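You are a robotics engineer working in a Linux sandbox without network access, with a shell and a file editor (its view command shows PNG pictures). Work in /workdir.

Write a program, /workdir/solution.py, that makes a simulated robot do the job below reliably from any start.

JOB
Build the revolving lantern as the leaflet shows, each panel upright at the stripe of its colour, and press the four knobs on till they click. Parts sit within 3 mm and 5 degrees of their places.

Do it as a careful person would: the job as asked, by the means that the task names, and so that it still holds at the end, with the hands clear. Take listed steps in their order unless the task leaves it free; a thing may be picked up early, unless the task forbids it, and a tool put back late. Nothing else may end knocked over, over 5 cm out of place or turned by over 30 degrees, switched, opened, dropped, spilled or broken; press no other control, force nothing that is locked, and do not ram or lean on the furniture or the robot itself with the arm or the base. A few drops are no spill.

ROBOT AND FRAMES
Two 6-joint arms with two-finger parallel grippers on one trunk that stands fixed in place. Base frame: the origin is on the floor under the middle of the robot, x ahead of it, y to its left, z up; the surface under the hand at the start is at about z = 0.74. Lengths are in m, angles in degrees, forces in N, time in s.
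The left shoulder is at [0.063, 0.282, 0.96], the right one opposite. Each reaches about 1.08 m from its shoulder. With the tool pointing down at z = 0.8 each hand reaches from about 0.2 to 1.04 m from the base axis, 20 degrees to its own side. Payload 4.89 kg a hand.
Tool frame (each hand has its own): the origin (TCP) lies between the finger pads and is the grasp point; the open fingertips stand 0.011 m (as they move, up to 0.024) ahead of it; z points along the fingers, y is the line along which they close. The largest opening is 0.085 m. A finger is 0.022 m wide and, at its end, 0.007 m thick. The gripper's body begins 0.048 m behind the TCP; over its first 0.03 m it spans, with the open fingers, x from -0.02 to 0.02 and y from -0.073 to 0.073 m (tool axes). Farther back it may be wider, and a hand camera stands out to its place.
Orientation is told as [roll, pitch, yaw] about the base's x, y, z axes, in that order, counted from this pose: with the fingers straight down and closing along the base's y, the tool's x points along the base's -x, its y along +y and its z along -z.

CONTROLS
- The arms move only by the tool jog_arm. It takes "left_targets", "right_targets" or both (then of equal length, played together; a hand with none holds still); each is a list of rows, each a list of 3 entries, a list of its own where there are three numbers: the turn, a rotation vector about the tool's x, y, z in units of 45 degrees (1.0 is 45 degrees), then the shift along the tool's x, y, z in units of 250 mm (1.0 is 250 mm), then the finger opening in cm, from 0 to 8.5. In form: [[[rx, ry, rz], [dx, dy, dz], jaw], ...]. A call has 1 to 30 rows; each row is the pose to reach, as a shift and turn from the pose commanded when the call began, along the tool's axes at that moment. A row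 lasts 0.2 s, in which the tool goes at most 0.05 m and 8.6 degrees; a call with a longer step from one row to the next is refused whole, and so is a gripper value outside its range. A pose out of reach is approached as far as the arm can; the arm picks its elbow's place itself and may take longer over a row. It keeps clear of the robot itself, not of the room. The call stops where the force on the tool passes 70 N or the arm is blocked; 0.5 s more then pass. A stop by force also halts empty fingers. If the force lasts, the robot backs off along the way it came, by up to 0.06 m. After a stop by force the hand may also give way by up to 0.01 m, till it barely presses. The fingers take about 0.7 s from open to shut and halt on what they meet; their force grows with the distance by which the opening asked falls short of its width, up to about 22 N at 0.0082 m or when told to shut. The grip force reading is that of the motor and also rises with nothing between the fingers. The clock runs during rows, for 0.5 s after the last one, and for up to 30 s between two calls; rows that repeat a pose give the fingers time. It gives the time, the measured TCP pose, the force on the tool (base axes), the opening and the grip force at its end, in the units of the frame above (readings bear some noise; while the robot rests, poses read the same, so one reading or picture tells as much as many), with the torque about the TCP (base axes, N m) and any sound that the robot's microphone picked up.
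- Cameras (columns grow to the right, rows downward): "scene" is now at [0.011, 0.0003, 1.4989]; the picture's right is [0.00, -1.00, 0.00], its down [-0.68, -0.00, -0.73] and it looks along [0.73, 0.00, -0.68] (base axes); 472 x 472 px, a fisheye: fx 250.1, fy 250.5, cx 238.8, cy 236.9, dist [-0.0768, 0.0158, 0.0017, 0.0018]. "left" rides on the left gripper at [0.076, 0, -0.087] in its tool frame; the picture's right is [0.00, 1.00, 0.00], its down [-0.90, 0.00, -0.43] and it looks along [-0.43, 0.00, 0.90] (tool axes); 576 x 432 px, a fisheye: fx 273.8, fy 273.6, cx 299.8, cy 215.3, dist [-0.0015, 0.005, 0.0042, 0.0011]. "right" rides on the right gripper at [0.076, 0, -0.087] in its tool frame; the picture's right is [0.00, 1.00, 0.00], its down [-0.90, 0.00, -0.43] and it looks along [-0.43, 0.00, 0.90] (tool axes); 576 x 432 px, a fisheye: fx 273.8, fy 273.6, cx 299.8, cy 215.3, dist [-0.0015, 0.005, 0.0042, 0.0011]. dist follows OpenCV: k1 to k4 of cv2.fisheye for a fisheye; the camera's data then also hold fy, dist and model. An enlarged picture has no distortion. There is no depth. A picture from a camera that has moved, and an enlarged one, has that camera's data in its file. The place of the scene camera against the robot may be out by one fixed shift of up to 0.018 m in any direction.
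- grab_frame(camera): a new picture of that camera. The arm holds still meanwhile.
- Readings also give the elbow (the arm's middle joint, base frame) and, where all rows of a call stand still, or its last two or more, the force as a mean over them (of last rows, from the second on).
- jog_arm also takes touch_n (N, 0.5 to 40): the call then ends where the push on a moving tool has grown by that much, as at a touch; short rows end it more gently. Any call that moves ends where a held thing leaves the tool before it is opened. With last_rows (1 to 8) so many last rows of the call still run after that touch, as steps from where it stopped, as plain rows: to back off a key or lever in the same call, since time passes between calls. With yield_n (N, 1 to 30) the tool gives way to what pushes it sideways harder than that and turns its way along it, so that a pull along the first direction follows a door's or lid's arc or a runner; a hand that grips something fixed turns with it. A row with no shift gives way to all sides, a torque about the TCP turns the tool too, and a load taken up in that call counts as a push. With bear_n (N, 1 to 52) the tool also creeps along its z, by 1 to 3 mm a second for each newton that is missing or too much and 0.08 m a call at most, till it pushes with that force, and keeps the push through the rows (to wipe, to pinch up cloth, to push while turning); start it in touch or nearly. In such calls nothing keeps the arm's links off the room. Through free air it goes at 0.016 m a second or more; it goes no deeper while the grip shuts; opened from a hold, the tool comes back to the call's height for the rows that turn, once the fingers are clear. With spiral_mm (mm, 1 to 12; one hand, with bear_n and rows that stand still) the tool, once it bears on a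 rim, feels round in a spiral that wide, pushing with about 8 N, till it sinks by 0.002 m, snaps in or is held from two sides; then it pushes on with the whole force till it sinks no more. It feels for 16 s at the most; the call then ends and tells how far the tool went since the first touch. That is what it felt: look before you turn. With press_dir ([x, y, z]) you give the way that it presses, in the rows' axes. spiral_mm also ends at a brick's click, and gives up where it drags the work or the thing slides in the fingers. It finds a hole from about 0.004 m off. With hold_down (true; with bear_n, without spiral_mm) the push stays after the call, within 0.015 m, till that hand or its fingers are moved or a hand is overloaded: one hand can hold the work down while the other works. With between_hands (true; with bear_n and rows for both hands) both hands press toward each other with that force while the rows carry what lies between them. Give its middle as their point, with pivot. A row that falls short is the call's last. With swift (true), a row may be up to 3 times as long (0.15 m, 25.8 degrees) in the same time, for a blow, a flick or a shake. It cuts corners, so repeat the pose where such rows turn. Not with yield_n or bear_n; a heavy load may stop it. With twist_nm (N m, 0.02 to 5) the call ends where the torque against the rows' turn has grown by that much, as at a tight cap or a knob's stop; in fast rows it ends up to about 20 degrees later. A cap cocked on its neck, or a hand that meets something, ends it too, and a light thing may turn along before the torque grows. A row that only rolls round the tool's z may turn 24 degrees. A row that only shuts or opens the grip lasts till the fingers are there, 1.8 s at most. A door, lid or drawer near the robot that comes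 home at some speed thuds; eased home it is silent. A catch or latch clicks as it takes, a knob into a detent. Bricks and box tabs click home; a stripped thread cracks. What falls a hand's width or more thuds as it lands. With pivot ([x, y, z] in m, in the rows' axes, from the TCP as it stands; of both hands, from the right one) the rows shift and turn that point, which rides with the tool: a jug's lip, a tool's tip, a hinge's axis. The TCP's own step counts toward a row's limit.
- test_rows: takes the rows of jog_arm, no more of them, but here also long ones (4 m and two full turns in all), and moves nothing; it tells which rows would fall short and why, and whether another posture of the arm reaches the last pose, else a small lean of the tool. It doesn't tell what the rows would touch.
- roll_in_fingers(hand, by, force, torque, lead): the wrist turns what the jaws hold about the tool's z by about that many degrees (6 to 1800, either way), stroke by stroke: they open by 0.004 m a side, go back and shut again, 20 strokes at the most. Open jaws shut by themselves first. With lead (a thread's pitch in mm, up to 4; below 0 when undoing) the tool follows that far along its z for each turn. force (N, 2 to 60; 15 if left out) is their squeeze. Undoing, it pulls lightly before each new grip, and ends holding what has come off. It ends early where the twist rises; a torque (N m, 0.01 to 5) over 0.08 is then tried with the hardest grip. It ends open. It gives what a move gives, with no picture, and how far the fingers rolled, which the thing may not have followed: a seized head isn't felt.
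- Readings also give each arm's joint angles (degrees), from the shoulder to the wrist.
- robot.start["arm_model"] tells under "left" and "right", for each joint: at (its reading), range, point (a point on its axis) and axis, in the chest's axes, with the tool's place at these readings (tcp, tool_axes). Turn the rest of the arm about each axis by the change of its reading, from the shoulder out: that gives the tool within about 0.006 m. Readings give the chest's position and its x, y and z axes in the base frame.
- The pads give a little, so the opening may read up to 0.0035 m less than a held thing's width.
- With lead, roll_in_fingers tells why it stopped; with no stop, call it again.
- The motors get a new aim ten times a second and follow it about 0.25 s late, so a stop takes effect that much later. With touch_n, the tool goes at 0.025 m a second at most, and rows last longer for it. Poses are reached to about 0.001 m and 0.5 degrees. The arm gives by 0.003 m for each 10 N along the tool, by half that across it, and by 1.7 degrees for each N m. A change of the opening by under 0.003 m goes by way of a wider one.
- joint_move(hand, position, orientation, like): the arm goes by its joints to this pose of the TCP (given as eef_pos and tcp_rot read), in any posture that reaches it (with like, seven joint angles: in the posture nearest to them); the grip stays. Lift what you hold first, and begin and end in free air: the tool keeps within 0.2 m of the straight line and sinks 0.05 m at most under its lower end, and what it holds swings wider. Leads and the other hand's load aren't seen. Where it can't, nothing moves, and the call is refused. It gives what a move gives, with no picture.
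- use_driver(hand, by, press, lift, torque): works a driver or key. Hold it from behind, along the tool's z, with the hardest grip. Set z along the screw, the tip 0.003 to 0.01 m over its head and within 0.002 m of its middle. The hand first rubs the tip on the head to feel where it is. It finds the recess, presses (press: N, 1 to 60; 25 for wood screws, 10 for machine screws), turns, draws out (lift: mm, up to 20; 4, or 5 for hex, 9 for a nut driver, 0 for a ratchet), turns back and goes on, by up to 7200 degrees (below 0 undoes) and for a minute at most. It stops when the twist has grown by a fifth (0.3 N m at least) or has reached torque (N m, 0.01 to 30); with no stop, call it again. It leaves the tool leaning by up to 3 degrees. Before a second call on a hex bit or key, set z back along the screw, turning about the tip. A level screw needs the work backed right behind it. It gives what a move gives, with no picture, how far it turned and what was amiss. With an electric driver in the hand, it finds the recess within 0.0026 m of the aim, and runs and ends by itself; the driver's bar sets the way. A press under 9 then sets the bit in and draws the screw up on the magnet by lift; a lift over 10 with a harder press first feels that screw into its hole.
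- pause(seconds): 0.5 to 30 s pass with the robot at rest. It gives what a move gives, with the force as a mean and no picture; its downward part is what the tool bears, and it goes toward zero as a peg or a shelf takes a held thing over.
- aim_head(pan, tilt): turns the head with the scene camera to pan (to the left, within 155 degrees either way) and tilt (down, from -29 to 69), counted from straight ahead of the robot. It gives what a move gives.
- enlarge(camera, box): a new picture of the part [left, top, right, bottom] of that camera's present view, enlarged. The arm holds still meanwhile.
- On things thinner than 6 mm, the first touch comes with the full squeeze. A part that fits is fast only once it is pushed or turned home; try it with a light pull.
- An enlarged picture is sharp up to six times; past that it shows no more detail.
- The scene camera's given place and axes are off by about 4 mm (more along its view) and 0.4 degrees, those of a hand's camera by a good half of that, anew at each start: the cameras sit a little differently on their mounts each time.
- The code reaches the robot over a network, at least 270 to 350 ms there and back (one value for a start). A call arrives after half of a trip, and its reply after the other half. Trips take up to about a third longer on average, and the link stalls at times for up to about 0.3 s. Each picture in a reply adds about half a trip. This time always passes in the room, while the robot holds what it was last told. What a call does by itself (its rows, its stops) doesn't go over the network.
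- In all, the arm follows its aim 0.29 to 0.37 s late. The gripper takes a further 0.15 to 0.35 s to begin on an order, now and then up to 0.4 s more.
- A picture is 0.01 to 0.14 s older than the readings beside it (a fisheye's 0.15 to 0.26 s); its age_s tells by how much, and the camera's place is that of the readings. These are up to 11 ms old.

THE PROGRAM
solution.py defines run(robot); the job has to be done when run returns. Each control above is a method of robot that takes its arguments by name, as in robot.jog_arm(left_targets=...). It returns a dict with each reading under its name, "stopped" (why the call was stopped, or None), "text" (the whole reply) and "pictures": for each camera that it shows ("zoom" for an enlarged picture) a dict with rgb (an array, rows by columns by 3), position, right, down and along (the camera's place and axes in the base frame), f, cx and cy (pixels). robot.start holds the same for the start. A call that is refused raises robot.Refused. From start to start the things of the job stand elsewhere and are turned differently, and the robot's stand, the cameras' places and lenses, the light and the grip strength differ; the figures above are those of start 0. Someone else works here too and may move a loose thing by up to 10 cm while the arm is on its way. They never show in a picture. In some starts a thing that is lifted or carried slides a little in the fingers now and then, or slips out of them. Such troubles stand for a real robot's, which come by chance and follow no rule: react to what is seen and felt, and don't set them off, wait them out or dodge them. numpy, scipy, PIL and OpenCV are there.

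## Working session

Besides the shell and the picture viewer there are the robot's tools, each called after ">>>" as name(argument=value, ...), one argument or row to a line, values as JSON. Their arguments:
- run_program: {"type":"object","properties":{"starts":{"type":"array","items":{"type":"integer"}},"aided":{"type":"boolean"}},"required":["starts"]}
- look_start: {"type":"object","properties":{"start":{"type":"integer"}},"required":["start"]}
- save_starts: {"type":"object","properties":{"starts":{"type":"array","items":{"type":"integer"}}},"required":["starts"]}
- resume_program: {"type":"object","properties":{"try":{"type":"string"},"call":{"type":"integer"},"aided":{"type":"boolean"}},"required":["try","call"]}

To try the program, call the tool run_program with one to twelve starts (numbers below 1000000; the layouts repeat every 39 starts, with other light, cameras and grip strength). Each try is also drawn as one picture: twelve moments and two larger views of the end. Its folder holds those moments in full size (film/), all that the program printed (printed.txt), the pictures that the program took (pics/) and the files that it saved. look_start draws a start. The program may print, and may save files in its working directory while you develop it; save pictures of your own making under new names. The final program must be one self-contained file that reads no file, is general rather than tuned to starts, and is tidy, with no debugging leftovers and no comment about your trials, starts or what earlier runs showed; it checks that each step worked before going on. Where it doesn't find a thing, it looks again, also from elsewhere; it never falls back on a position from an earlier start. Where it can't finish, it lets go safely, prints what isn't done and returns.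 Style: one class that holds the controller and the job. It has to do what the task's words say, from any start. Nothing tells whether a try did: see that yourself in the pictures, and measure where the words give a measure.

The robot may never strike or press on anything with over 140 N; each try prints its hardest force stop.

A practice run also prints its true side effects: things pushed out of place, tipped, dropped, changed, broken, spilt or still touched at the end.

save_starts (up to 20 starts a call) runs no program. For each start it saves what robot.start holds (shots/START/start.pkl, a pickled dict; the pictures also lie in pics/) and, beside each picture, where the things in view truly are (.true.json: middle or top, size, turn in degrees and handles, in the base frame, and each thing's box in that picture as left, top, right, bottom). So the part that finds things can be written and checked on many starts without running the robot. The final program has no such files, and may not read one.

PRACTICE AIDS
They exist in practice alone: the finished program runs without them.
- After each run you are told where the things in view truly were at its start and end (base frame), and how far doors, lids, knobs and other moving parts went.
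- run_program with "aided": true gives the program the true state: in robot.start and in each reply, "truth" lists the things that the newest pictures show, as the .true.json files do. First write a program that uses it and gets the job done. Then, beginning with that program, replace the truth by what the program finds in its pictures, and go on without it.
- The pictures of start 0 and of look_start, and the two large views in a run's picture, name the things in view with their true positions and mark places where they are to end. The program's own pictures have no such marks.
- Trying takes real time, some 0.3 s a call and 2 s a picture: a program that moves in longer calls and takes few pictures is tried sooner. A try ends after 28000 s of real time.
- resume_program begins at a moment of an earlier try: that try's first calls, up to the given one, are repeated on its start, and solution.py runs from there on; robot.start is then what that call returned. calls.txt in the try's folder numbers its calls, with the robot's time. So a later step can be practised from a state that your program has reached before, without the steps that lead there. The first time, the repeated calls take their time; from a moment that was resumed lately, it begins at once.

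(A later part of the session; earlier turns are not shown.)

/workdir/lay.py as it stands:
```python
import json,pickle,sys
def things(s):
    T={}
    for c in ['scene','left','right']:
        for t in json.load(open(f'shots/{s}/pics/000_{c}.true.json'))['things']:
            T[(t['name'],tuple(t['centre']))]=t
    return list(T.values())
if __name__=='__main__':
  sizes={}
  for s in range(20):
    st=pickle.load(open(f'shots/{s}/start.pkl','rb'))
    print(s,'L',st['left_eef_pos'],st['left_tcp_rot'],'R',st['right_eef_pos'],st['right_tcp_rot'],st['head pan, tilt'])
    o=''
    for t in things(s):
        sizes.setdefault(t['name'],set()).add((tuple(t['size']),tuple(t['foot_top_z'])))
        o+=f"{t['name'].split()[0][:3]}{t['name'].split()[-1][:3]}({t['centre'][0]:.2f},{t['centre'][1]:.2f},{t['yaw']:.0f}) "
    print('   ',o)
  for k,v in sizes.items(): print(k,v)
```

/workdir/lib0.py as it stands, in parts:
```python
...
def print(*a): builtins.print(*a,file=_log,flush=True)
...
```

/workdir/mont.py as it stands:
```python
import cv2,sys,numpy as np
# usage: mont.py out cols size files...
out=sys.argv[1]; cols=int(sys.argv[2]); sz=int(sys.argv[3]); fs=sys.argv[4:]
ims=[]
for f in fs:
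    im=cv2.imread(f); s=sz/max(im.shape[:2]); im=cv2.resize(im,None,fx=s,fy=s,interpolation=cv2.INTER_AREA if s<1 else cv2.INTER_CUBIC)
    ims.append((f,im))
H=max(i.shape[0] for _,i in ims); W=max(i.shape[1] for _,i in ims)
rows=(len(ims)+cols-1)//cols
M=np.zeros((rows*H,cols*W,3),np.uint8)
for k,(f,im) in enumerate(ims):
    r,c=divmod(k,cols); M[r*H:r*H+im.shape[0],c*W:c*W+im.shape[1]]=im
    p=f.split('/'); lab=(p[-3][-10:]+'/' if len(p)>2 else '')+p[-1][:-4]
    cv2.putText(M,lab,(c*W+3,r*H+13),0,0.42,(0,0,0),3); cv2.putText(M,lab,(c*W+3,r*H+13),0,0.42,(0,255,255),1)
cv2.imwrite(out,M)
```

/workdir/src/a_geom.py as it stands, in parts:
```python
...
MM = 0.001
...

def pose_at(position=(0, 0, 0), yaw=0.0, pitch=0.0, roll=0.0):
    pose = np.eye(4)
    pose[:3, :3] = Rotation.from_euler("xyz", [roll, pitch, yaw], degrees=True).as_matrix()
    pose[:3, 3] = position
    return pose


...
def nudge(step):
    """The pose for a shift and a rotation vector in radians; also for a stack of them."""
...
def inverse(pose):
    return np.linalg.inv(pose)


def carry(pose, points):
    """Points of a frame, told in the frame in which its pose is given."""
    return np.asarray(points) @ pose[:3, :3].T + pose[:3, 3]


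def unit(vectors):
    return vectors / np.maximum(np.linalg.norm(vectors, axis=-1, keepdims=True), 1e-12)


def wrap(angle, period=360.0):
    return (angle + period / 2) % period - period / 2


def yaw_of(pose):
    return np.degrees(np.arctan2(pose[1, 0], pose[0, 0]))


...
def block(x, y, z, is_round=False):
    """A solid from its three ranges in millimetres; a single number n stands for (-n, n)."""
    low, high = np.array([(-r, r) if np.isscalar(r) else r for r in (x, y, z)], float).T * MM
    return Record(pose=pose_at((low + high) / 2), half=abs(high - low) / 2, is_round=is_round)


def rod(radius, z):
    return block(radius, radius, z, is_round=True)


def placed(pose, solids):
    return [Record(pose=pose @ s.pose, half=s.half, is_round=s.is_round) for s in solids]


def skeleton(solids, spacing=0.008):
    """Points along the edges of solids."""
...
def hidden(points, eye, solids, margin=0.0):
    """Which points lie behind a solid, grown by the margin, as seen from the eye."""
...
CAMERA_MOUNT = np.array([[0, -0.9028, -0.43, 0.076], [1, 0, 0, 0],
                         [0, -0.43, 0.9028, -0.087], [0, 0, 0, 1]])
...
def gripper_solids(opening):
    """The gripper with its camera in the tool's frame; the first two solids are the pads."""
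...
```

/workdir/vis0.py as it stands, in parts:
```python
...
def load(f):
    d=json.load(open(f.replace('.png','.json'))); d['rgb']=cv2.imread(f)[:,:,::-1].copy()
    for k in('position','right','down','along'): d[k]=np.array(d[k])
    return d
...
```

>>> run_program(
  starts=[2,3,9,11,15,17],
)

```text
start 2: the program ran to its end; ended at 17 s after 14 calls; force stops 0; side effects: none; picture: runs/007_start2/film.png
truly, at the start (base frame, m): stub candle middle [0.814, -0.276, 0.759], turned -75.0 degrees; picture drum middle [0.913, 0.378, 0.784], turned 153.0 degrees; grooved post middle [0.722, -0.24, 0.836], turned -94.0 degrees; grooved post middle [0.718, -0.292, 0.836], turned -94.0 degrees; grooved post middle [0.715, -0.344, 0.836], turned -94.0 degrees; grooved post middle [0.711, -0.396, 0.836], turned -94.0 degrees; red blossom panel middle [0.944, 0.095, 0.813], turned -101.0 degrees; yellow butterfly panel middle [0.862, 0.11, 0.813], turned -101.0 degrees; green lotus panel middle [0.986, 0.087, 0.813], turned -101.0 degrees; blue moon panel middle [0.903, 0.103, 0.813], turned -101.0 degrees; top frame middle [0.756, -0.593, 0.744], turned -177.0 degrees; corner knob middle [0.741, 0.201, 0.752], turned 96.0 degrees; corner knob middle [0.829, 0.395, 0.752], turned -4.0 degrees; corner knob middle [0.866, 0.225, 0.752], turned -93.0 degrees; corner knob middle [0.81, 0.298, 0.752], turned 173.0 degrees; post block middle [0.717, -0.318, 0.755], turned -94.0 degrees
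truly, at the end (base frame, m): stub candle middle [0.814, -0.276, 0.759], turned -75.0 degrees; picture drum middle [0.913, 0.378, 0.784], turned 153.0 degrees; grooved post middle [0.722, -0.24, 0.836], turned -94.0 degrees; grooved post middle [0.718, -0.292, 0.836], turned -94.0 degrees; grooved post middle [0.715, -0.344, 0.836], turned -94.0 degrees; grooved post middle [0.711, -0.396, 0.836], turned -94.0 degrees; red blossom panel middle [0.944, 0.095, 0.813], turned -101.0 degrees; yellow butterfly panel middle [0.862, 0.11, 0.813], turned -101.0 degrees; green lotus panel middle [0.986, 0.087, 0.813], turned -101.0 degrees; blue moon panel middle [0.903, 0.103, 0.813], turned -101.0 degrees; top frame middle [0.756, -0.593, 0.744], turned -177.0 degrees; corner knob middle [0.741, 0.201, 0.752], turned 96.0 degrees; corner knob middle [0.829, 0.395, 0.752], turned -4.0 degrees; corner knob middle [0.866, 0.225, 0.752], turned -93.0 degrees; corner knob middle [0.81, 0.298, 0.752], turned 173.0 degrees

start 3: the program ran to its end; ended at 17 s after 14 calls; force stops 0; side effects: none; picture: runs/007_start3/film.png
truly, at the start (base frame, m): stub candle middle [0.985, -0.454, 0.759], turned 70.0 degrees; picture drum middle [0.989, 0.514, 0.784], turned 86.0 degrees; grooved post middle [0.75, -0.075, 0.836], turned -70.0 degrees; grooved post middle [0.767, -0.124, 0.836], turned -70.0 degrees; grooved post middle [0.785, -0.173, 0.836], turned -70.0 degrees; grooved post middle [0.803, -0.222, 0.836], turned -70.0 degrees; red blossom panel middle [0.89, 0.312, 0.813], turned -84.0 degrees; yellow butterfly panel middle [0.807, 0.303, 0.813], turned -84.0 degrees; green lotus panel middle [0.932, 0.316, 0.813], turned -84.0 degrees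; blue moon panel middle [0.848, 0.307, 0.813], turned -84.0 degrees; top frame middle [1.065, -0.23, 0.744], turned -130.0 degrees; corner knob middle [0.755, 0.455, 0.752], turned 172.0 degrees; corner knob middle [0.794, 0.588, 0.752], turned 175.0 degrees; corner knob middle [0.73, 0.349, 0.752], turned -98.0 degrees; corner knob middle [0.854, 0.481, 0.752], turned -101.0 degrees; post block middle [0.776, -0.148, 0.755], turned -70.0 degrees
truly, at the end (base frame, m): stub candle middle [0.985, -0.454, 0.759], turned 70.0 degrees; picture drum middle [0.989, 0.514, 0.784], turned 86.0 degrees; grooved post middle [0.75, -0.075, 0.836], turned -70.0 degrees; grooved post middle [0.767, -0.124, 0.836], turned -70.0 degrees; grooved post middle [0.785, -0.173, 0.836], turned -70.0 degrees; grooved post middle [0.803, -0.222, 0.836], turned -70.0 degrees; red blossom panel middle [0.89, 0.312, 0.813], turned -84.0 degrees; yellow butterfly panel middle [0.807, 0.303, 0.813], turned -84.0 degrees; green lotus panel middle [0.932, 0.316, 0.813], turned -84.0 degrees; blue moon panel middle [0.848, 0.307, 0.813], turned -84.0 degrees; top frame middle [1.065, -0.23, 0.744], turned -130.0 degrees; corner knob middle [0.755, 0.455, 0.752], turned 172.0 degrees; corner knob middle [0.794, 0.588, 0.752], turned 175.0 degrees; corner knob middle [0.73, 0.349, 0.752], turned -98.0 degrees; corner knob middle [0.854, 0.481, 0.752], turned -101.0 degrees

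start 9: the program ran to its end; ended at 18 s after 14 calls; force stops 0; side effects: none; picture: runs/007_start9/film.png
truly, at the start (base frame, m): stub candle middle [0.763, -0.557, 0.759], turned -166.0 degrees; picture drum middle [0.714, 0.195, 0.784], turned -163.0 degrees; grooved post middle [0.71, -0.212, 0.836], turned -73.0 degrees; grooved post middle [0.725, -0.262, 0.836], turned -73.0 degrees; grooved post middle [0.74, -0.311, 0.836], turned -73.0 degrees; grooved post middle [0.755, -0.361, 0.836], turned -73.0 degrees; red blossom panel middle [0.96, 0.213, 0.813], turned -101.0 degrees; yellow butterfly panel middle [0.878, 0.229, 0.813], turned -101.0 degrees; green lotus panel middle [1.001, 0.205, 0.813], turned -101.0 degrees; blue moon panel middle [0.919, 0.221, 0.813], turned -101.0 degrees; top frame middle [0.922, -0.319, 0.744], turned 58.0 degrees; corner knob middle [0.658, 0.302, 0.752], turned -122.0 degrees; corner knob middle [0.671, 0.344, 0.752], turned -21.0 degrees; corner knob middle [0.762, 0.335, 0.752], turned 97.0 degrees; corner knob middle [0.844, 0.423, 0.752], turned 97.0 degrees; post block middle [0.733, -0.287, 0.755], turned -73.0 degrees
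truly, at the end (base frame, m): stub candle middle [0.763, -0.557, 0.759], turned -166.0 degrees; picture drum middle [0.714, 0.195, 0.784], turned -163.0 degrees; grooved post middle [0.71, -0.212, 0.836], turned -73.0 degrees; grooved post middle [0.725, -0.262, 0.836], turned -73.0 degrees; grooved post middle [0.74, -0.311, 0.836], turned -73.0 degrees; grooved post middle [0.755, -0.361, 0.836], turned -73.0 degrees; red blossom panel middle [0.96, 0.213, 0.813], turned -101.0 degrees; yellow butterfly panel middle [0.878, 0.229, 0.813], turned -101.0 degrees; green lotus panel middle [1.001, 0.205, 0.813], turned -101.0 degrees; blue moon panel middle [0.919, 0.221, 0.813], turned -101.0 degrees; top frame middle [0.922, -0.319, 0.744], turned 58.0 degrees; corner knob middle [0.658, 0.302, 0.752], turned -122.0 degrees; corner knob middle [0.671, 0.344, 0.752], turned -21.0 degrees; corner knob middle [0.762, 0.335, 0.752], turned 97.0 degrees; corner knob middle [0.844, 0.423, 0.752], turned 97.0 degrees

start 11: the program ran to its end; ended at 17 s after 14 calls; force stops 0; side effects: none; picture: runs/007_start11/film.png
truly, at the start (base frame, m): stub candle middle [0.773, -0.431, 0.759], turned 76.0 degrees; picture drum middle [0.977, 0.434, 0.784], turned -14.0 degrees; grooved post middle [0.73, -0.162, 0.836], turned -63.0 degrees; grooved post middle [0.754, -0.208, 0.836], turned -63.0 degrees; grooved post middle [0.778, -0.254, 0.836], turned -63.0 degrees; grooved post middle [0.802, -0.301, 0.836], turned -63.0 degrees; red blossom panel middle [0.892, 0.236, 0.813], turned -86.0 degrees; yellow butterfly panel middle [0.808, 0.23, 0.813], turned -86.0 degrees; green lotus panel middle [0.934, 0.239, 0.813], turned -86.0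 degrees; blue moon panel middle [0.85, 0.233, 0.813], turned -86.0 degrees; top frame middle [1.006, -0.286, 0.744], turned 52.0 degrees; corner knob middle [0.715, 0.218, 0.752], turned -86.0 degrees; corner knob middle [0.735, 0.464, 0.752], turned -124.0 degrees; corner knob middle [0.819, 0.434, 0.752], turned -176.0 degrees; corner knob middle [0.722, 0.347, 0.752], turned -117.0 degrees; post block middle [0.766, -0.231, 0.755], turned -63.0 degrees
truly, at the end (base frame, m): stub candle middle [0.773, -0.431, 0.759], turned 76.0 degrees; picture drum middle [0.977, 0.434, 0.784], turned -14.0 degrees; grooved post middle [0.73, -0.162, 0.836], turned -63.0 degrees; grooved post middle [0.754, -0.208, 0.836], turned -63.0 degrees; grooved post middle [0.778, -0.254, 0.836], turned -63.0 degrees; grooved post middle [0.802, -0.301, 0.836], turned -63.0 degrees; red blossom panel middle [0.892, 0.236, 0.813], turned -86.0 degrees; yellow butterfly panel middle [0.808, 0.23, 0.813], turned -86.0 degrees; green lotus panel middle [0.934, 0.239, 0.813], turned -86.0 degrees; blue moon panel middle [0.85, 0.233, 0.813], turned -86.0 degrees; top frame middle [1.006, -0.286, 0.744], turned 52.0 degrees; corner knob middle [0.715, 0.218, 0.752], turned -86.0 degrees; corner knob middle [0.735, 0.464, 0.752], turned -124.0 degrees; corner knob middle [0.819, 0.434, 0.752], turned -176.0 degrees; corner knob middle [0.722, 0.347, 0.752], turned -117.0 degrees

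start 15: the program ran to its end; ended at 18 s after 14 calls; force stops 0; side effects: none; picture: runs/007_start15/film.png
truly, at the start (base frame, m): stub candle middle [0.646, -0.422, 0.759], turned -152.0 degrees; picture drum middle [1.062, 0.334, 0.784], turned 30.0 degrees; grooved post middle [0.758, -0.227, 0.836], turned -87.0 degrees; grooved post middle [0.761, -0.279, 0.836], turned -87.0 degrees; grooved post middle [0.763, -0.331, 0.836], turned -87.0 degrees; grooved post middle [0.766, -0.383, 0.836], turned -87.0 degrees; red blossom panel middle [0.931, 0.118, 0.813], turned -94.0 degrees; yellow butterfly panel middle [0.847, 0.124, 0.813], turned -94.0 degrees; green lotus panel middle [0.973, 0.116, 0.813], turned -94.0 degrees; blue moon panel middle [0.889, 0.121, 0.813], turned -94.0 degrees; top frame middle [0.935, -0.271, 0.744], turned 171.0 degrees; corner knob middle [0.759, 0.074, 0.752], turned -150.0 degrees; corner knob middle [0.745, 0.413, 0.752], turned -26.0 degrees; corner knob middle [0.657, 0.194, 0.752], turned 154.0 degrees; corner knob middle [0.734, 0.301, 0.752], turned 38.0 degrees; post block middle [0.762, -0.305, 0.755], turned -87.0 degrees
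truly, at the end (base frame, m): stub candle middle [0.646, -0.422, 0.759], turned -152.0 degrees; picture drum middle [1.062, 0.334, 0.784], turned 30.0 degrees; grooved post middle [0.758, -0.227, 0.836], turned -87.0 degrees; grooved post middle [0.761, -0.279, 0.836], turned -87.0 degrees; grooved post middle [0.763, -0.331, 0.836], turned -87.0 degrees; grooved post middle [0.766, -0.383, 0.836], turned -87.0 degrees; red blossom panel middle [0.931, 0.118, 0.813], turned -94.0 degrees; yellow butterfly panel middle [0.847, 0.124, 0.813], turned -94.0 degrees; green lotus panel middle [0.973, 0.116, 0.813], turned -94.0 degrees; blue moon panel middle [0.889, 0.121, 0.813], turned -94.0 degrees; top frame middle [0.935, -0.271, 0.744], turned 171.0 degrees; corner knob middle [0.759, 0.074, 0.752], turned -150.0 degrees; corner knob middle [0.745, 0.413, 0.752], turned -26.0 degrees; corner knob middle [0.657, 0.194, 0.752], turned 154.0 degrees; corner knob middle [0.734, 0.301, 0.752], turned 38.0 degrees

start 17: the program ran to its end; ended at 16 s after 14 calls; force stops 0; side effects: none; picture: runs/007_start17/film.png
truly, at the start (base frame, m): stub candle middle [0.974, -0.377, 0.759], turned -170.0 degrees; picture drum middle [0.761, 0.531, 0.784], turned -92.0 degrees; grooved post middle [0.674, -0.174, 0.836], turned -98.0 degrees; grooved post middle [0.666, -0.226, 0.836], turned -98.0 degrees; grooved post middle [0.658, -0.277, 0.836], turned -98.0 degrees; grooved post middle [0.651, -0.329, 0.836], turned -98.0 degrees; red blossom panel middle [0.87, 0.253, 0.813], turned -79.0 degrees; yellow butterfly panel middle [0.787, 0.237, 0.813], turned -79.0 degrees; green lotus panel middle [0.911, 0.261, 0.813], turned -79.0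 degrees; blue moon panel middle [0.828, 0.245, 0.813], turned -79.0 degrees; top frame middle [0.914, -0.19, 0.744], turned 178.0 degrees; corner knob middle [0.709, 0.322, 0.752], turned -89.0 degrees; corner knob middle [0.645, 0.396, 0.752], turned -56.0 degrees; corner knob middle [0.865, 0.414, 0.752], turned -64.0 degrees; corner knob middle [0.646, 0.349, 0.752], turned -11.0 degrees; post block middle [0.662, -0.252, 0.755], turned -98.0 degrees
truly, at the end (base frame, m): stub candle middle [0.974, -0.377, 0.759], turned -170.0 degrees; picture drum middle [0.761, 0.531, 0.784], turned -92.0 degrees; grooved post middle [0.674, -0.174, 0.836], turned -98.0 degrees; grooved post middle [0.666, -0.226, 0.836], turned -98.0 degrees; grooved post middle [0.658, -0.277, 0.836], turned -98.0 degrees; grooved post middle [0.651, -0.329, 0.836], turned -98.0 degrees; red blossom panel middle [0.87, 0.253, 0.813], turned -79.0 degrees; yellow butterfly panel middle [0.787, 0.237, 0.813], turned -79.0 degrees; green lotus panel middle [0.911, 0.261, 0.813], turned -79.0 degrees; blue moon panel middle [0.828, 0.245, 0.813], turned -79.0 degrees; top frame middle [0.914, -0.19, 0.744], turned 178.0 degrees; corner knob middle [0.709, 0.322, 0.752], turned -89.0 degrees; corner knob middle [0.645, 0.396, 0.752], turned -56.0 degrees; corner knob middle [0.865, 0.414, 0.752], turned -64.0 degrees; corner knob middle [0.646, 0.349, 0.752], turned -11.0 degrees
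```

```bash
cd /workdir; ls runs; ls runs/*_start3/pics/*.png | xargs -n1 basename | tr '\n' ' '
```

```text
002_start1
003_start0
004_start0
005_start0
006_start0
007_start11
007_start15
007_start17
007_start2
007_start3
007_start9
000_left.png 000_right.png 000_scene.png 002_zoom.png 003_left.png 004_zoom.png 005_right.png 008_zoom.png 009_left.png 010_zoom.png 011_right.png 015_zoom.png 016_zoom.png 
```

```bash
cd /workdir; python3 mont.py pics/m.png 4 430 $(for s in 3 11 2 15; do for k in 002 008 004 010; do echo runs/007_start$s/pics/${k}_zoom.png; done; done)
```

```text
(no output)
```

View /workdir/pics/m.png

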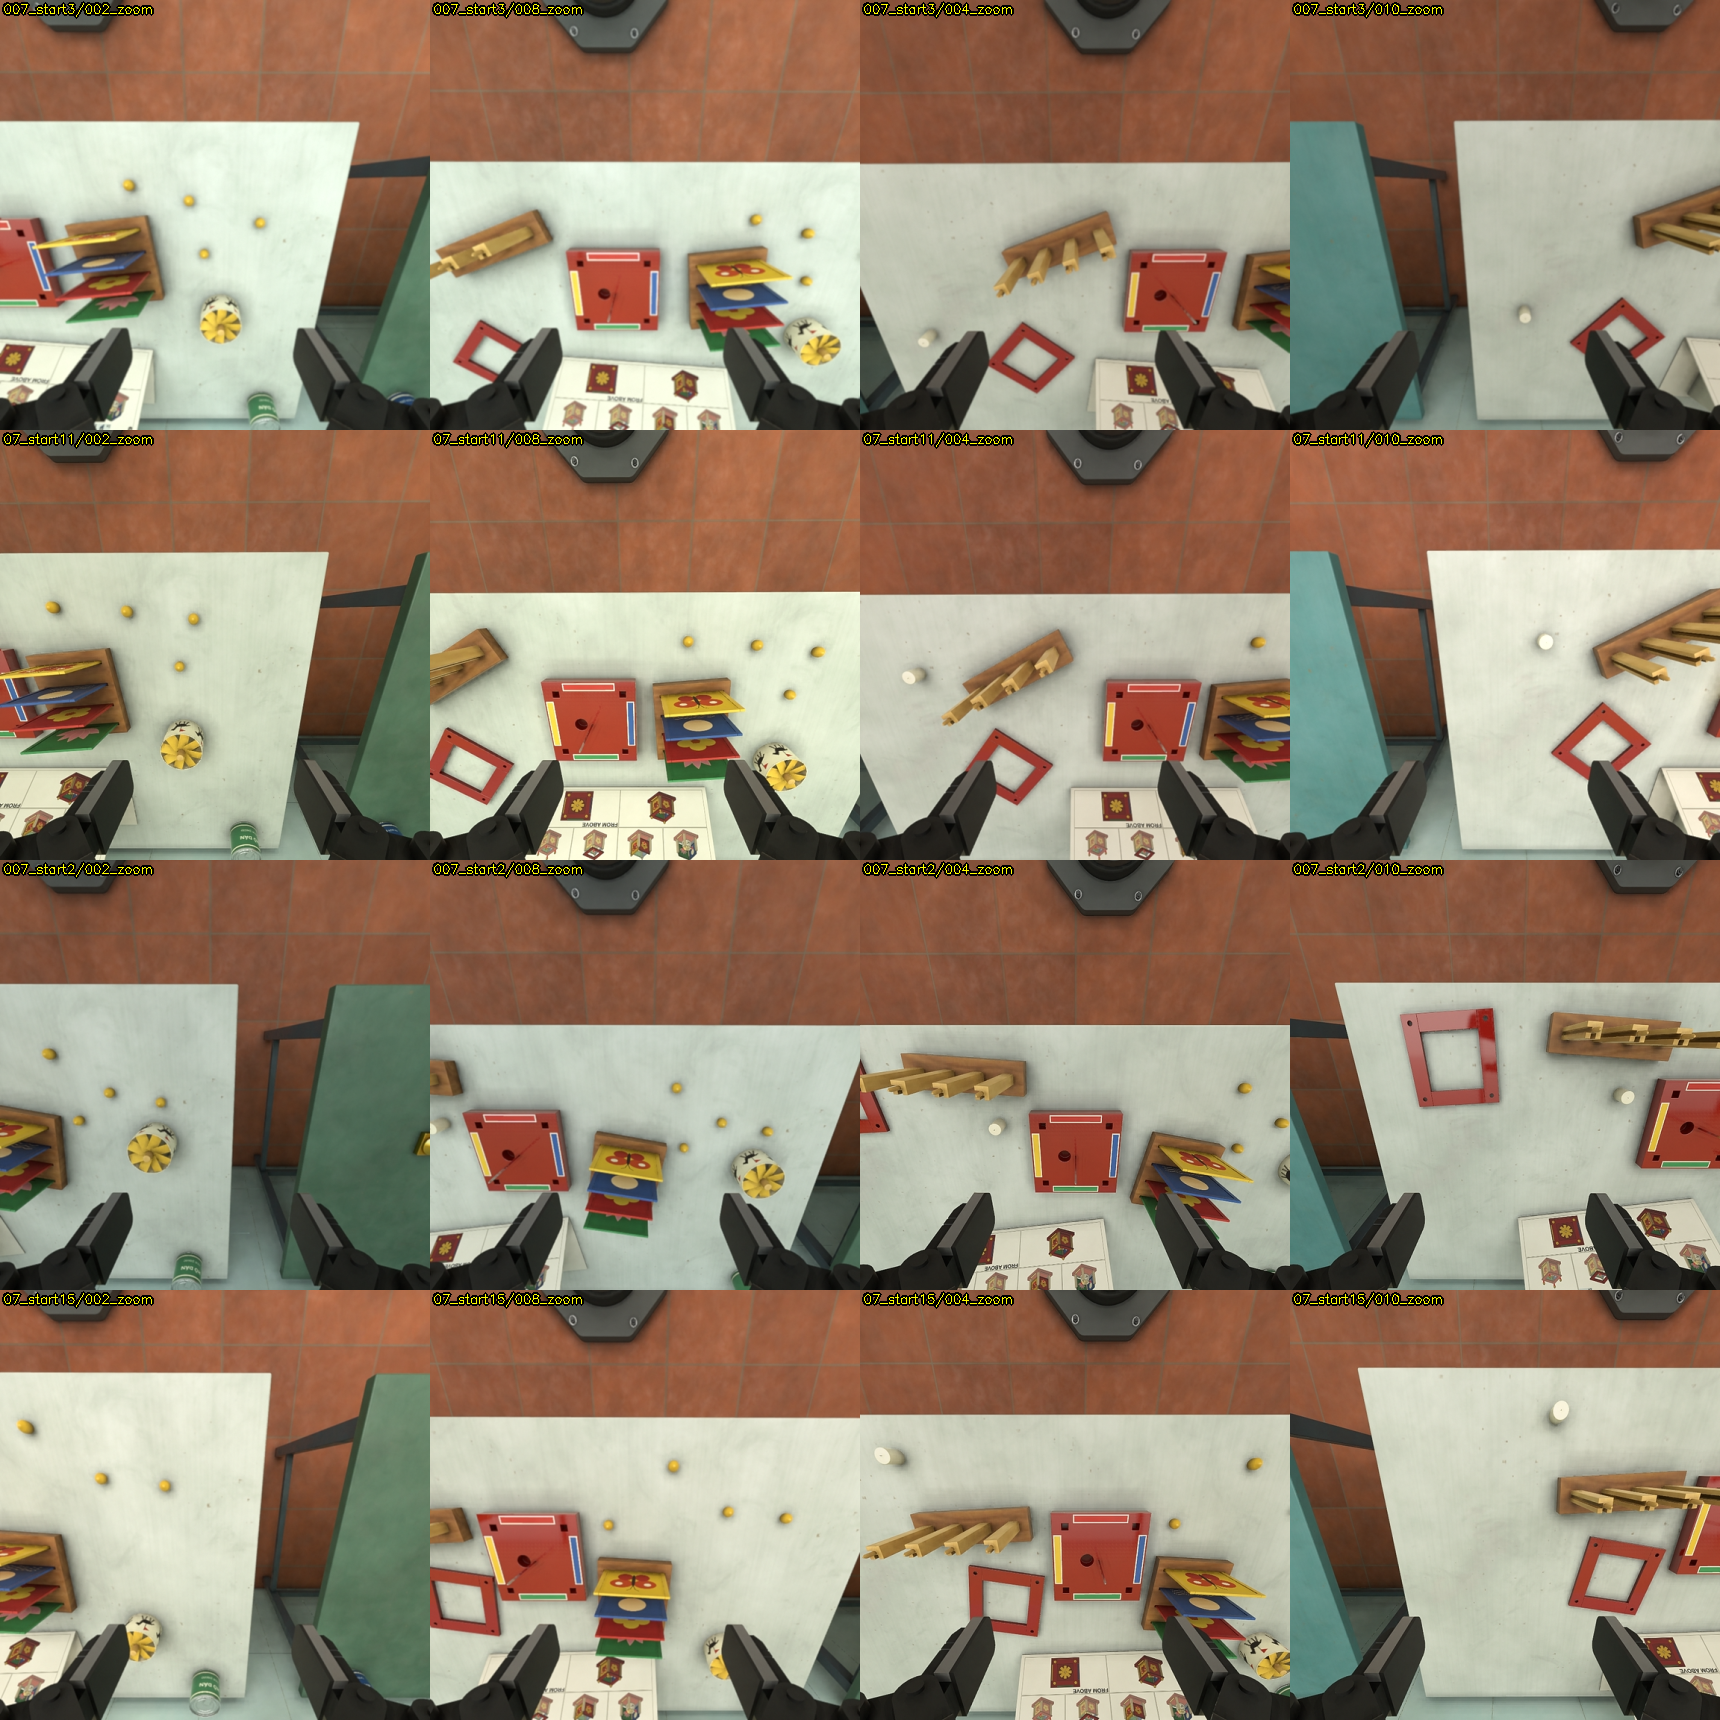

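```bash
cd /workdir; cat > src/b_shapes.py <<'EOF'

# ---------------------------------------------------------------------------------------- edges
# An edge point is a row: place, direction, the normals of its two faces, and its sort.

CREASE, SMOOTH, MARK, WHITE_LINE = range(4)


def line(start, end, first, second, sort=CREASE):
    start, end = np.array(start, float) * MM, np.array(end, float) * MM
    count = int(np.clip(np.linalg.norm(end - start) / 0.002, 3, 20))
    return [np.r_[start + (end - start) * t, unit(end - start), first, second, sort]
            for t in (np.arange(count) + 0.75) / (count + 0.5)]


def rectangle(x, y):
    """Its corners, anticlockwise; a single number n stands for the range (-n, n)."""
    (x0, x1), (y0, y1) = [(-r, r) if np.isscalar(r) else r for r in (x, y)]
    return [(x0, y0), (x1, y0), (x1, y1), (x0, y1)]


def quarter_turned(corners, quarters):
    return [tuple(carry(pose_at(yaw=90 * quarters), (x, y, 0))[:2]) for x, y in corners]


def sides(corners):
    return list(zip(corners, corners[1:] + corners[:1]))


def prism(corners, bottom, top):
    """The edges of an upright prism; its body lies to the left of the way round its corners."""
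    walls = [unit(np.array([b[1] - a[1], a[0] - b[0], 0.0])) for a, b in sides(corners)]
    rows = []
    for k, (a, b) in enumerate(sides(corners)):
        rows += line((*a, bottom), (*a, top), walls[k - 1], walls[k])
        rows += line((*a, top), (*b, top), walls[k], Z)
        rows += line((*a, bottom), (*b, bottom), walls[k], -Z)
    return rows


def marking(corners, height, sort=MARK):
    """An outline on a level face; a white line has its white to the left of the way round."""
    return [row for a, b in sides(corners) for row in line((*a, height), (*b, height), Z, Z, sort)]


def ring(radius, height, middle=(0, 0), below=(0, 1), above=(0, 1), sort=MARK):
    """A level circle; the normals of its faces are given as (outward, upward)."""
    rows = []
    for angle in np.linspace(0, 2 * np.pi, int(np.clip(4 * radius, 12, 72)), False):
        out = np.array([np.cos(angle), np.sin(angle), 0])
        rows.append(np.r_[(radius * out + (*middle, height)) * MM, np.cross(Z, out),
                          below[0] * out + below[1] * Z, above[0] * out + above[1] * Z, sort])
    return rows


def slopes(profile):
    """The normals, as (outward, upward), along a profile of (radius, height) from the bottom."""
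    return [unit(np.array([b[1] - a[1], a[0] - b[0]], float)) for a, b in zip(profile, profile[1:])]


def rims(profile):
    normals = slopes(profile)
    return [row for corner, below, above in zip(profile[1:], normals, normals[1:])
            for row in ring(*corner, (0, 0), below, above, SMOOTH if below @ above > 0.6 else CREASE)]


def flanks(profile, eye):
    """The straight pieces of a turned body's outline, as seen from the eye."""
    rows = []
    for (a, b), (out, up) in zip(zip(profile, profile[1:]), slopes(profile)):
        cosine = (a[0] * MM * out - up * (eye[2] - a[1] * MM)) / (out * np.hypot(*eye[:2]) + 1e-9)
        for side in (1, -1) if abs(cosine) < 1 else ():
            angle = np.arctan2(eye[1], eye[0]) + side * np.arccos(cosine)
            ray = np.array([np.cos(angle), np.sin(angle), 0])
            normal, toward = out * ray + up * Z, 0.05 * unit(eye)
            rows += line(a[0] * ray + a[1] * Z, b[0] * ray + b[1] * Z,
                         normal + toward, normal - toward, SMOOTH)
    return rows


# --------------------------------------------------------------------------------------- shapes
# Each shape stands on its z = 0. Probes are places (x, y, z) with the colour that shows there.

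FLOOR_TOP, CORNER, TENON, POST_TOP, PIN_TOP = 30, 65, 19, 152, 171
CANDLE_HOLE = (0, -23)
STRIPES = ("green", "blue", "red", "yellow")
CORNERS = rectangle(CORNER, CORNER)
POST_SLOTS = (-78, -26, 26, 78)
PANEL_SLOTS = (-63, -21, 21, 63)


def shape(solids, edges=(), profiles=(), probes=(), period=None, symmetry=None):
    """A turned shape has no period; another looks the same after a turn by its period."""
    edges = list(edges) + [row for profile in profiles for row in rims(profile)]
    return Record(solids=solids, edges=np.array(edges), profiles=profiles, probes=probes,
                  period=period, skeleton=skeleton(solids))


def probes(colour, height, places):
    return [(x, y, height, colour) for x, y in places]


def around(radius, count=8):
    return [(radius * np.cos(a), radius * np.sin(a)) for a in np.linspace(0, 2 * np.pi, count, False)]


def floor_shape():
    edges = prism(rectangle(90, 90), 0, FLOOR_TOP) + ring(13.3, FLOOR_TOP, CANDLE_HOLE)
    marks = probes("red", FLOOR_TOP, rectangle(45, 45) + rectangle(80, 80))
    for k, colour in enumerate(STRIPES):
        socket = rectangle(*[(CORNER - 6.7, CORNER + 6.7)] * 2)
        edges += marking(quarter_turned(socket, k), FLOOR_TOP)
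        edges += marking(quarter_turned(rectangle((72, 87), 50), k), FLOOR_TOP, WHITE_LINE)
        edges += marking(quarter_turned(rectangle((74, 85), 48)[::-1], k), FLOOR_TOP, WHITE_LINE)
        marks += probes(colour, FLOOR_TOP, quarter_turned([(79.5, y) for y in (-42, -20, 20, 42)], k))
    return shape([block(90, 90, (0, FLOOR_TOP)), rod(1.6, (FLOOR_TOP, 137))], edges,
                 probes=marks, period=360)


def post_shape():
    """The grooves face +x and +y."""
    section = [(-9, -9), (9, -9), (9, -2.8), (3, -2.8), (3, 2.8), (9, 2.8), (9, 9), (2.8, 9),
               (2.8, 3), (-2.8, 3), (-2.8, 9), (-9, 9)]
    return shape([block(9, 9, (TENON, POST_TOP)), block(6, 6, (0, TENON)),
                  rod(2.7, (POST_TOP, PIN_TOP))],
                 prism(section, TENON, POST_TOP) + prism(rectangle(6, 6), 0, TENON),
                 [[(2.7, POST_TOP), (2.7, PIN_TOP - 3.5), (1.2, PIN_TOP), (0, PIN_TOP)]], period=360)


def frame_shape():
    edges = prism(rectangle(79, 79), 0, 9) + prism(rectangle(51, 51)[::-1], 0, 9)
    edges += [row for corner in CORNERS for row in ring(3.8, 9, corner)]
    bars = [block((51, 79), 79, (0, 9)), block((-79, -51), 79, (0, 9)),
            block(51, (51, 79), (0, 9)), block(51, (-79, -51), (0, 9))]
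    marks = []
    for k in range(4):
        marks += probes("red", 9, quarter_turned([(56, 0), (74, 0), (65, 35), (65, -35), (74, 74)], k))
        marks += probes("table", 0, quarter_turned([(35, 35), (92, 45), (92, -45)], k))
    return shape(bars, edges, probes=marks, period=90)


def holder_shape(x, y, height, marks):
    """A wooden block with bare table round it."""
    marks = marks + probes("wood", height, rectangle(x - 5, y - 5) + [(0, y - 5), (0, 5 - y)])
    marks += probes("table", 0, rectangle(x + 14, y + 14))
    return shape([block(x, y, (0, height))], prism(rectangle(x, y), 0, height),
                 probes=marks, period=180)


KNOB_PROFILE = [(0, 0), (9.2, 0), (9.5, 3), (9.5, 10), (7.4, 16), (3.4, 20), (0, 24)]
SHAPES = {
    "floor": floor_shape(),
    "post": post_shape(),
    "frame": frame_shape(),
    "panel": shape([block(2, 61, (0, 130))], prism(rectangle(2, 61), 0, 130), period=180),
    "candle": shape([rod(12, (0, 38))], profiles=[[(0, 0), (12, 0), (12, 38), (0, 38)]],
                    probes=probes("wax", 20, [(0, 0)]) + probes("wax", 34, around(5, 4))
                    + probes("table", 0, around(42))),
    "drum": shape([rod(41.5, (0, 70)), rod(7, (70, 89))],
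                  profiles=[[(0, 0), (41.5, 0), (41.5, 70), (0, 70)], [(7, 72), (7, 89), (0, 89)]],
                  probes=probes("yellow", 68, around(18, 7) + around(30, 11))
                  + probes("other", 68, around(50))),
    "knob": shape([rod(9.4, (0, 12)), rod(5, (12, 21))], profiles=[KNOB_PROFILE],
                  probes=probes("yellow", 10, around(4, 4)) + probes("table", 0, around(27))),
    "post block": holder_shape(30, 105, 30, probes(
        "wood", 30, product((-22, 22), (-52, 0, 52))) + probes(
        "table", 0, product((-44, 44), (-52, 0, 52)))),
    "rack": holder_shape(85, 75, 26, probes(
        "paint", 134, product(PANEL_SLOTS, (-50, 0, 50))) + probes(
        "wood", 26, product((-42, 42), (-69, 69)))),
}

EOF
cat > src/c_vision.py <<'EOF'

# --------------------------------------------------------------------------------------- vision
# A shot is an undistorted picture with its camera's pose, and the solids that may hide things.

def project(shot, points):
    local = (points - shot.pose[:3, 3]) @ shot.pose[:3, :3]
    return shot.centre + shot.focal * local[..., :2] / np.maximum(local[..., 2:], 0.01)


def sample(image, pixels):
    """An image's values at an array of (column, row); zero outside it."""
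    flat = pixels.reshape(len(pixels), -1, 2).astype(np.float32)
    return cv2.remap(image, flat, None, cv2.INTER_LINEAR).reshape(pixels.shape[:-1] + image.shape[2:])


def in_view(shot, pixels, border=5):
    return ((pixels > border) & (pixels < np.array(shot.size) - border)).all(-1)


def colour_maps(image, table):
    """How well each pixel shows each colour, given the colour in which the table appears."""
    balanced = cv2.GaussianBlur(image, (0, 0), 0.7) / np.float32(table)
    hue, saturation, value = cv2.split(cv2.cvtColor(balanced, cv2.COLOR_RGB2HSV))

    def ramp(values, low, high):
        return np.clip((values - low) / (high - low), 0, 1)

    def tint(middle, width, least):
        return (ramp(abs(wrap(hue - middle)), width + 4, width - 2) * ramp(value, 0.08, 0.16)
                * ramp(saturation, least - 0.1, least + 0.05))

    maps = {"red": tint(358, 14, 0.3), "wood": tint(26, 8, 0.45), "yellow": tint(46, 8, 0.5),
            "green": tint(135, 30, 0.35), "blue": tint(220, 20, 0.35),
            "table": ramp(saturation, 0.22, 0.12) * ramp(value, 0.4, 0.6)}
    maps["paint"] = np.max([maps[colour] for colour in STRIPES], axis=0)
    maps["other"] = 1 - maps["yellow"]
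    warmth = (balanced[..., 0] - balanced[..., 2]) / np.maximum(value, 0.1)
    maps["wax"] = ramp(warmth, 0.02, 0.07) * ramp(saturation, 0.35, 0.25) * ramp(value, 0.4, 0.6)
    return maps


def search_table(form, shots, height, count):
    """The best few places on the table for a shape by its colours, as (score, pose)."""
    cell = 0.003
    xs, ys = np.arange(0.45, 1.25, cell), np.arange(-0.85, 0.85, cell)
    grid = np.stack(np.meshgrid(xs, ys, [height], indexing="ij"), -1)[:, :, 0]
    layers = {}
    for z, colour in {probe[2:] for probe in form.probes}:
        total, views = np.zeros(grid.shape[:2], np.float32), 0.3
        for shot in shots:
            pixels = project(shot, grid + z * MM * Z)
            seen = sample(shot.open, pixels)
            total, views = total + seen * sample(shot.colours[colour], pixels), views + seen
        layers[z, colour] = np.pad(total / np.maximum(views - 0.3, 0.5), 50)
    colours = [probe[3] for probe in form.probes]
    best, best_yaw = np.zeros(grid.shape[:2]), np.zeros(grid.shape[:2])
    for yaw in np.arange(0, form.period or 1, 4):
        sums = dict.fromkeys(colours, 0)
        for x, y, z, colour in form.probes:
            row, column = 50 + np.rint(carry(pose_at(yaw=yaw), (x, y, 0))[:2] * MM / cell).astype(int)
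            sums[colour] = sums[colour] + layers[z, colour][row:row + len(xs), column:column + len(ys)]
        score = np.prod([sums[c] / colours.count(c) for c in sums], axis=0) ** (1 / len(sums))
        best_yaw[score > best] = yaw
        best = np.maximum(best, score)
    best = cv2.GaussianBlur(best, (0, 0), 0.8)
    found = []
    for _ in range(count):
        peak = np.unravel_index(best.argmax(), best.shape)
        found.append((best[peak], pose_at(grid[peak], wrap(best_yaw[peak], form.period or 360))))
        best[np.linalg.norm(grid - grid[peak], axis=-1) < form.skeleton[:, :2].max() + 0.008] = 0
    return found


def visible_edges(form, pose, shot):
    """The edge points of a shape that a shot should show, with whether each is a bold edge."""
    eye = carry(inverse(pose), shot.pose[:3, 3])
    rows = np.array([*form.edges, *(row for p in form.profiles for row in flanks(p, eye))])
    points, first, second, sort = rows[:, :3], rows[:, 6:9], rows[:, 9:12], rows[:, 12]
    toward = unit(eye - points)
    facing = ((first * toward).sum(1) > 0).astype(int) + ((second * toward).sum(1) > 0)
    keep = (facing == 1) | ((facing == 2) & (sort != SMOOTH))
    keep &= ~hidden(points + 0.0004 * (first + second), eye, form.solids)
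    keep &= in_view(shot, project(shot, carry(pose, points)))
    keep &= abs((rows[:, 3:6] * toward).sum(1)) < 0.985
    keep[keep] = ~hidden(carry(pose, points[keep]), shot.pose[:3, 3], shot.blockers, 0.0005)
    return rows[keep], ((facing == 1) | (sort >= MARK))[keep]


def edge_pixels(shot, pose, rows):
    """Where edge points fall in a shot, and the edges' normals there."""
    pixels = project(shot, carry(pose, rows[:, :3]))
    along = unit(project(shot, carry(pose, rows[:, :3] + 1e-4 * rows[:, 3:6])) - pixels)
    return pixels, np.stack([along[:, 1], -along[:, 0]], 1)


def edge_motion(shot, pose, rows, pivot):
    """How many pixels edge points move across their edges for each nudge about the pivot."""
    pixels, normals = edge_pixels(shot, pose, rows)
    moves = pivot @ nudge(1e-5 * np.eye(6)) @ inverse(pivot) @ pose
    return np.stack([((project(shot, carry(move, rows[:, :3])) - pixels) * normals).sum(1)
                     for move in moves], 1) / 1e-5


def find_edges(shot, pose, rows, reach):
    """For each edge point the way to the likeliest edge across it, in pixels, and its weight."""
    pixels, normals = edge_pixels(shot, pose, rows)
    steps = np.arange(-reach - 1, reach + 1.01, 0.5)
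    places = pixels[:, None] + steps[:, None] * normals[:, None]
    by_column, by_row = sample(shot.slopes[0], places), sample(shot.slopes[1], places)
    across = by_column * normals[:, None, :1] + by_row * normals[:, None, 1:]
    along = by_row * normals[:, None, :1] - by_column * normals[:, None, 1:]
    strength = np.linalg.norm(across, axis=2)
    white = rows[:, 12] == WHITE_LINE
    strength[white] = np.maximum(across[white].sum(2), 0)
    middle, before, after = strength[:, 1:-1], strength[:, :-2], strength[:, 2:]
    is_peak = (middle >= before) & (middle > after)
    is_peak &= middle > 2 * np.linalg.norm(along[:, 1:-1], axis=2)
    merit = is_peak * np.sqrt(middle) * np.exp(-0.5 * (steps[1:-1] / reach) ** 2)
    pick = np.arange(len(rows)), merit.argmax(1)
    middle, before, after = middle[pick], before[pick], after[pick]
    offset = steps[1:-1][pick[1]] + 0.25 * (before - after) / (before - 2 * middle + after - 1e-6)
    weight = is_peak[pick] * np.clip((middle - 1.2) / 3, 0, 1)
    return np.where(weight > 0, offset, 0), weight


def search_edges(form, pose, shots, spread, pivot):
    """Poses within twice the spread at which the shape's bold edges fall best on the pictures'."""
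    views = []
    for shot in shots:
        rows, bold = visible_edges(form, pose, shot)
        if bold.sum() > 5:
            views.append((shot, rows[bold][::bold.sum() // 120 + 1]))
    if not views:
        return []
    motion = np.concatenate([edge_motion(shot, pose, rows, pivot) for shot, rows in views])
    speed = np.sqrt((motion ** 2).mean(0)) * 1.4 + 1e-6
    step = 1.5
    while np.prod(2 * np.rint(2 * spread * speed / step) + 1) > 5000:
        step *= 1.3
    ticks = [np.arange(-n, n + 1) * step for n in np.rint(2 * spread * speed / step)]
    trials = np.array(list(product(*ticks))) / speed
    while True:
        moves = pivot @ nudge(trials) @ inverse(pivot) @ pose
        score = 0
        for shot, rows in views:
            normals = edge_pixels(shot, pose, rows)[1]
            doubled = np.stack([normals[:, 0] ** 2 - normals[:, 1] ** 2, 2 * normals.prod(1)], 1)
            points = rows[:, :3] @ moves[:, :3, :3].transpose(0, 2, 1) + moves[:, None, :3, 3]
            field = cv2.GaussianBlur(shot.field, (0, 0), 0.5 * step)
            score = score + (sample(field, project(shot, points)) * doubled).sum((1, 2))
        score = score * np.exp(-0.015 * ((trials / (spread + 1e-9)) ** 2).sum(1))
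        chosen = []
        for k in np.argsort(-score)[:400]:
            if all(abs((trials[k] - trials[j]) * speed).max() > 1.5 * step for j in chosen):
                chosen.append(k)
                if len(chosen) == 6:
                    break
        if step < 2.5:
            return list(moves[chosen[:3]])
        step /= 2
        ticks = [(-step, 0, step) if wide else (0,) for wide in 2 * spread * speed > step]
        trials = (trials[chosen, None] + np.array(list(product(*ticks))) / speed).reshape(-1, 6)


def refine_edges(form, pose, guess, shots, spread, pivot):
    """Pulls a shape's edges onto the pictures'; gives the pose and the share of edges that fit."""
    free = spread > 0
    for reach in (4, 3, 2, 2, 1.5):
        motions, offsets, weights, counted = [], [], [], []
        for shot in shots:
            rows, bold = visible_edges(form, pose, shot)
            if bold.sum() > 5:
                offset, weight = find_edges(shot, pose, rows, reach)
                motions.append(edge_motion(shot, pose, rows, pivot)[:, free])
                offsets.append(offset)
                weights.append(weight * np.where(bold, 1, 0.3 * (reach < 3)))
                counted.append(bold)
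        if not motions:
            return Record(pose=pose, match=0.0)
        motion, offset, weight, bold = map(np.concatenate, (motions, offsets, weights, counted))
        moved = inverse(pivot) @ pose @ inverse(guess) @ pivot
        moved = np.r_[moved[:3, 3], Rotation.from_matrix(moved[:3, :3]).as_rotvec()][free]
        step = np.zeros(6)
        for _ in range(5):
            trust = 0.5 * weight / (1 + ((offset - motion @ step[free]) / (0.35 * reach)) ** 2)
            step[free] = np.linalg.solve(
                motion.T @ (motion * trust[:, None]) + np.diag(spread[free] ** -2.0),
                motion.T @ (offset * trust) - moved / spread[free] ** 2)
        pose = pivot @ nudge(step) @ inverse(pivot) @ pose
    return Record(pose=pose, match=np.minimum(3 * weight[bold], 1).mean())


def fit_shape(form, guess, shots, spread, pivot=None):
    """A shape's pose in the shots near a guess, and the share of its edges that were found.

    The spread is the guess's doubt along and about the axes of the pivot, in mm and degrees.
    """
    pivot = guess if pivot is None else pivot
    spread = np.r_[np.array(spread[:3]) * MM, np.radians(spread[3:])]
    starts = [guess] + search_edges(form, guess, shots, spread, pivot)
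    return max((refine_edges(form, start, guess, shots, spread, pivot) for start in starts),
               key=lambda fit: fit.match)


def make_shot(picture, correction, blockers):
    """A shot from an enlarged picture, with the images that the edge searches work on."""
    given = pose_at(picture["position"])
    axes = np.array([picture["right"], picture["down"], picture["along"]]).T
    given[:3, :3] = Rotation.from_matrix(axes).as_matrix()
    image = np.asarray(picture["rgb"], np.float32)
    smooth = cv2.GaussianBlur(image, (0, 0), 0.9)
    slopes = [cv2.Scharr(smooth, -1, *order) / 32 for order in ((1, 0), (0, 1))]
    xx, yy, xy = [(slopes[a] * slopes[b]).sum(2) for a, b in ((0, 0), (1, 1), (0, 1))]
    return Record(given=given, pose=given @ correction, focal=picture["f"], image=image,
                  centre=np.array([picture["cx"], picture["cy"]]), size=image.shape[1::-1],
                  slopes=slopes, field=np.dstack([xx - yy, 2 * xy]) / (xx + yy + 16)[..., None],
                  blockers=blockers)


def add_colours(shot, height):
    """Gives a shot of the table its colour maps, and a map of where no hand is in the way."""
    pixels = np.stack(np.meshgrid(*[np.arange(0, n, 4) + 1.5 for n in shot.size]), -1)
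    rays = np.dstack([(pixels - shot.centre) / shot.focal, np.ones(pixels.shape[:2])])
    rays = rays @ shot.pose[:3, :3].T
    eye = shot.pose[:3, 3]
    ground = eye + rays * (height - eye[2]) / np.minimum(rays[..., 2:], -0.05)
    free = ~hidden(ground.reshape(-1, 3), eye, shot.blockers, 0.002).reshape(pixels.shape[:2])
    shot.open = cv2.resize(free.astype(np.float32), shot.size)
    small = shot.image[1::4, 1::4]
    pale = free & (small.min(2) > 0.72 * small.max(2)) & (small.max(2) > 70)
    shot.colours = colour_maps(shot.image, np.median(small[pale], axis=0) if pale.any() else 200)

EOF
cat > off.py <<'EOF'
import json,glob,time,sys,pickle
exec(''.join(open(f).read() for f in ('src/a_geom.py','src/b_shapes.py','src/c_vision.py')))
np.set_printoptions(precision=4,suppress=True,linewidth=150)
def pic(f):
    d=json.load(open(f.replace('.png','.json'))); d['rgb']=cv2.imread(f)[:,:,::-1].copy(); return d
def shot_of(f,opening=.085,corr=np.eye(4),extra=[]):
    s=make_shot(pic(f),corr,[]); s.blockers=placed(s.given@inverse(CAMERA_MOUNT),gripper_solids(opening)[:-3])+extra; return s
def overlay(shot,items,scale=1):
    im=np.ascontiguousarray(shot.image[:,:,::-1].astype(np.uint8)); im=cv2.resize(im,None,fx=scale,fy=scale,interpolation=cv2.INTER_CUBIC)
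    for form,pose in items:
        rows,bold=visible_edges(form,pose,shot)
        if len(rows)==0: continue
        px,_=edge_pixels(shot,pose,rows); off,w=find_edges(shot,pose,rows,1.5)
        for p,b,ww in zip(px,bold,w):
            cv2.circle(im,tuple((((p+.5)*scale-.5)*16).astype(int).tolist()),20,((0,255,0) if b else (255,255,0)) if ww>.15 else ((255,0,255) if b else (255,0,0)),-1,cv2.LINE_AA,4)
    return im
def tile(ims,cols):
    ims=ims+[ims[0]*0]*(-len(ims)%cols); return np.vstack([np.hstack(ims[i:i+cols]) for i in range(0,len(ims),cols)])
EOF
cat > t1.py <<'EOF'
exec(open('off.py').read())
from lay import things
names={'candle':'stub candle','drum':'picture drum','knob':'corner knob','frame':'top frame','post block':'grooved post','rack':'panel','floor':'lantern floor'}
for s in (2,3,9,11,15,17):
    S=[shot_of(f'runs/007_start{s}/pics/{k:03d}_zoom.png') for k in (2,4,8,10)]
    for x in S: add_colours(x,.74)
    o=f'{s}:'
    for k,n in names.items():
        T=[t for t in things(s) if t['name'].endswith(n)]; P=np.array([t['centre'][:2] for t in T]).reshape(-1,2)
        if k in('post block','rack'): P=P.mean(0)[None]
        t0=time.time(); F=search_table(SHAPES[k],S,.74,5 if k=='knob' else 2)
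        o+=f' | {k} '+' '.join(f"{sc:.2f}/{(np.linalg.norm(P-p[:2,3],axis=1).min()*1000 if len(P) else 0):.0f}" for sc,p in F)
        if SHAPES[k].period: o+=f" y{yaw_of(F[0][1]):.0f}/{wrap(T[0]['yaw']+90,SHAPES[k].period) if T else 0:.0f} {time.time()-t0:.1f}s"
    print(o)
EOF
python3 t1.py
```

```text
2: | candle 0.99/2 0.98/426 | drum 0.97/4 0.69/302 | knob 0.98/3 0.97/2 0.97/4 0.96/1 0.65/144 | frame 0.97/3 0.59/410 y4/3 0.4s | post block 0.86/7 0.65/119 y0/-4 0.6s | rack 0.77/6 0.45/98 y-12/-11 0.8s | floor 0.81/0 0.23/0 y0/0 1.7s
3: | candle 1.00/3 0.99/408 | drum 0.97/8 0.56/264 | knob 0.98/4 0.97/2 0.97/4 0.96/5 0.73/190 | frame 0.96/4 0.58/399 y-42/-40 0.4s | post block 0.85/2 0.60/151 y20/20 0.6s | rack 0.71/8 0.45/131 y8/6 0.8s | floor 0.72/0 0.21/0 y0/0 1.6s
9: | candle 0.99/595 0.96/612 | drum 0.96/4 0.64/186 | knob 0.99/2 0.98/3 0.98/4 0.98/1 0.61/127 | frame 0.95/6 0.58/344 y-34/-32 0.4s | post block 0.86/6 0.62/116 y16/17 0.6s | rack 0.63/16 0.49/509 y80/-11 0.8s | floor 0.68/0 0.36/0 y0/0 1.5s
11: | candle 0.95/562 0.94/588 | drum 0.97/2 0.60/245 | knob 0.99/2 0.99/3 0.99/3 0.99/1 0.65/228 | frame 0.97/3 0.60/273 y-38/-38 0.4s | post block 0.87/2 0.61/126 y28/27 0.5s | rack 0.69/7 0.47/497 y4/4 0.9s | floor 0.77/0 0.22/0 y0/0 1.6s
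15: | candle 0.93/828 0.93/490 | drum 0.98/9 0.68/320 | knob 0.98/3 0.98/5 0.95/4 0.94/3 0.77/402 | frame 0.96/5 0.62/127 y-10/-9 0.4s | post block 0.84/4 0.60/454 y0/3 0.6s | rack 0.76/11 0.51/401 y-4/-4 0.9s | floor 0.73/0 0.24/0 y0/0 1.6s
17: | candle 1.00/308 1.00/5 | drum 0.98/3 0.56/315 | knob 0.99/4 0.98/1 0.98/2 0.97/2 0.74/163 | frame 0.97/5 0.64/151 y-2/-2 0.4s | post block 0.86/3 0.64/116 y-8/-8 0.5s | rack 0.72/6 0.44/135 y12/11 0.8s | floor 0.78/0 0.19/0 y0/0 1.3s
```

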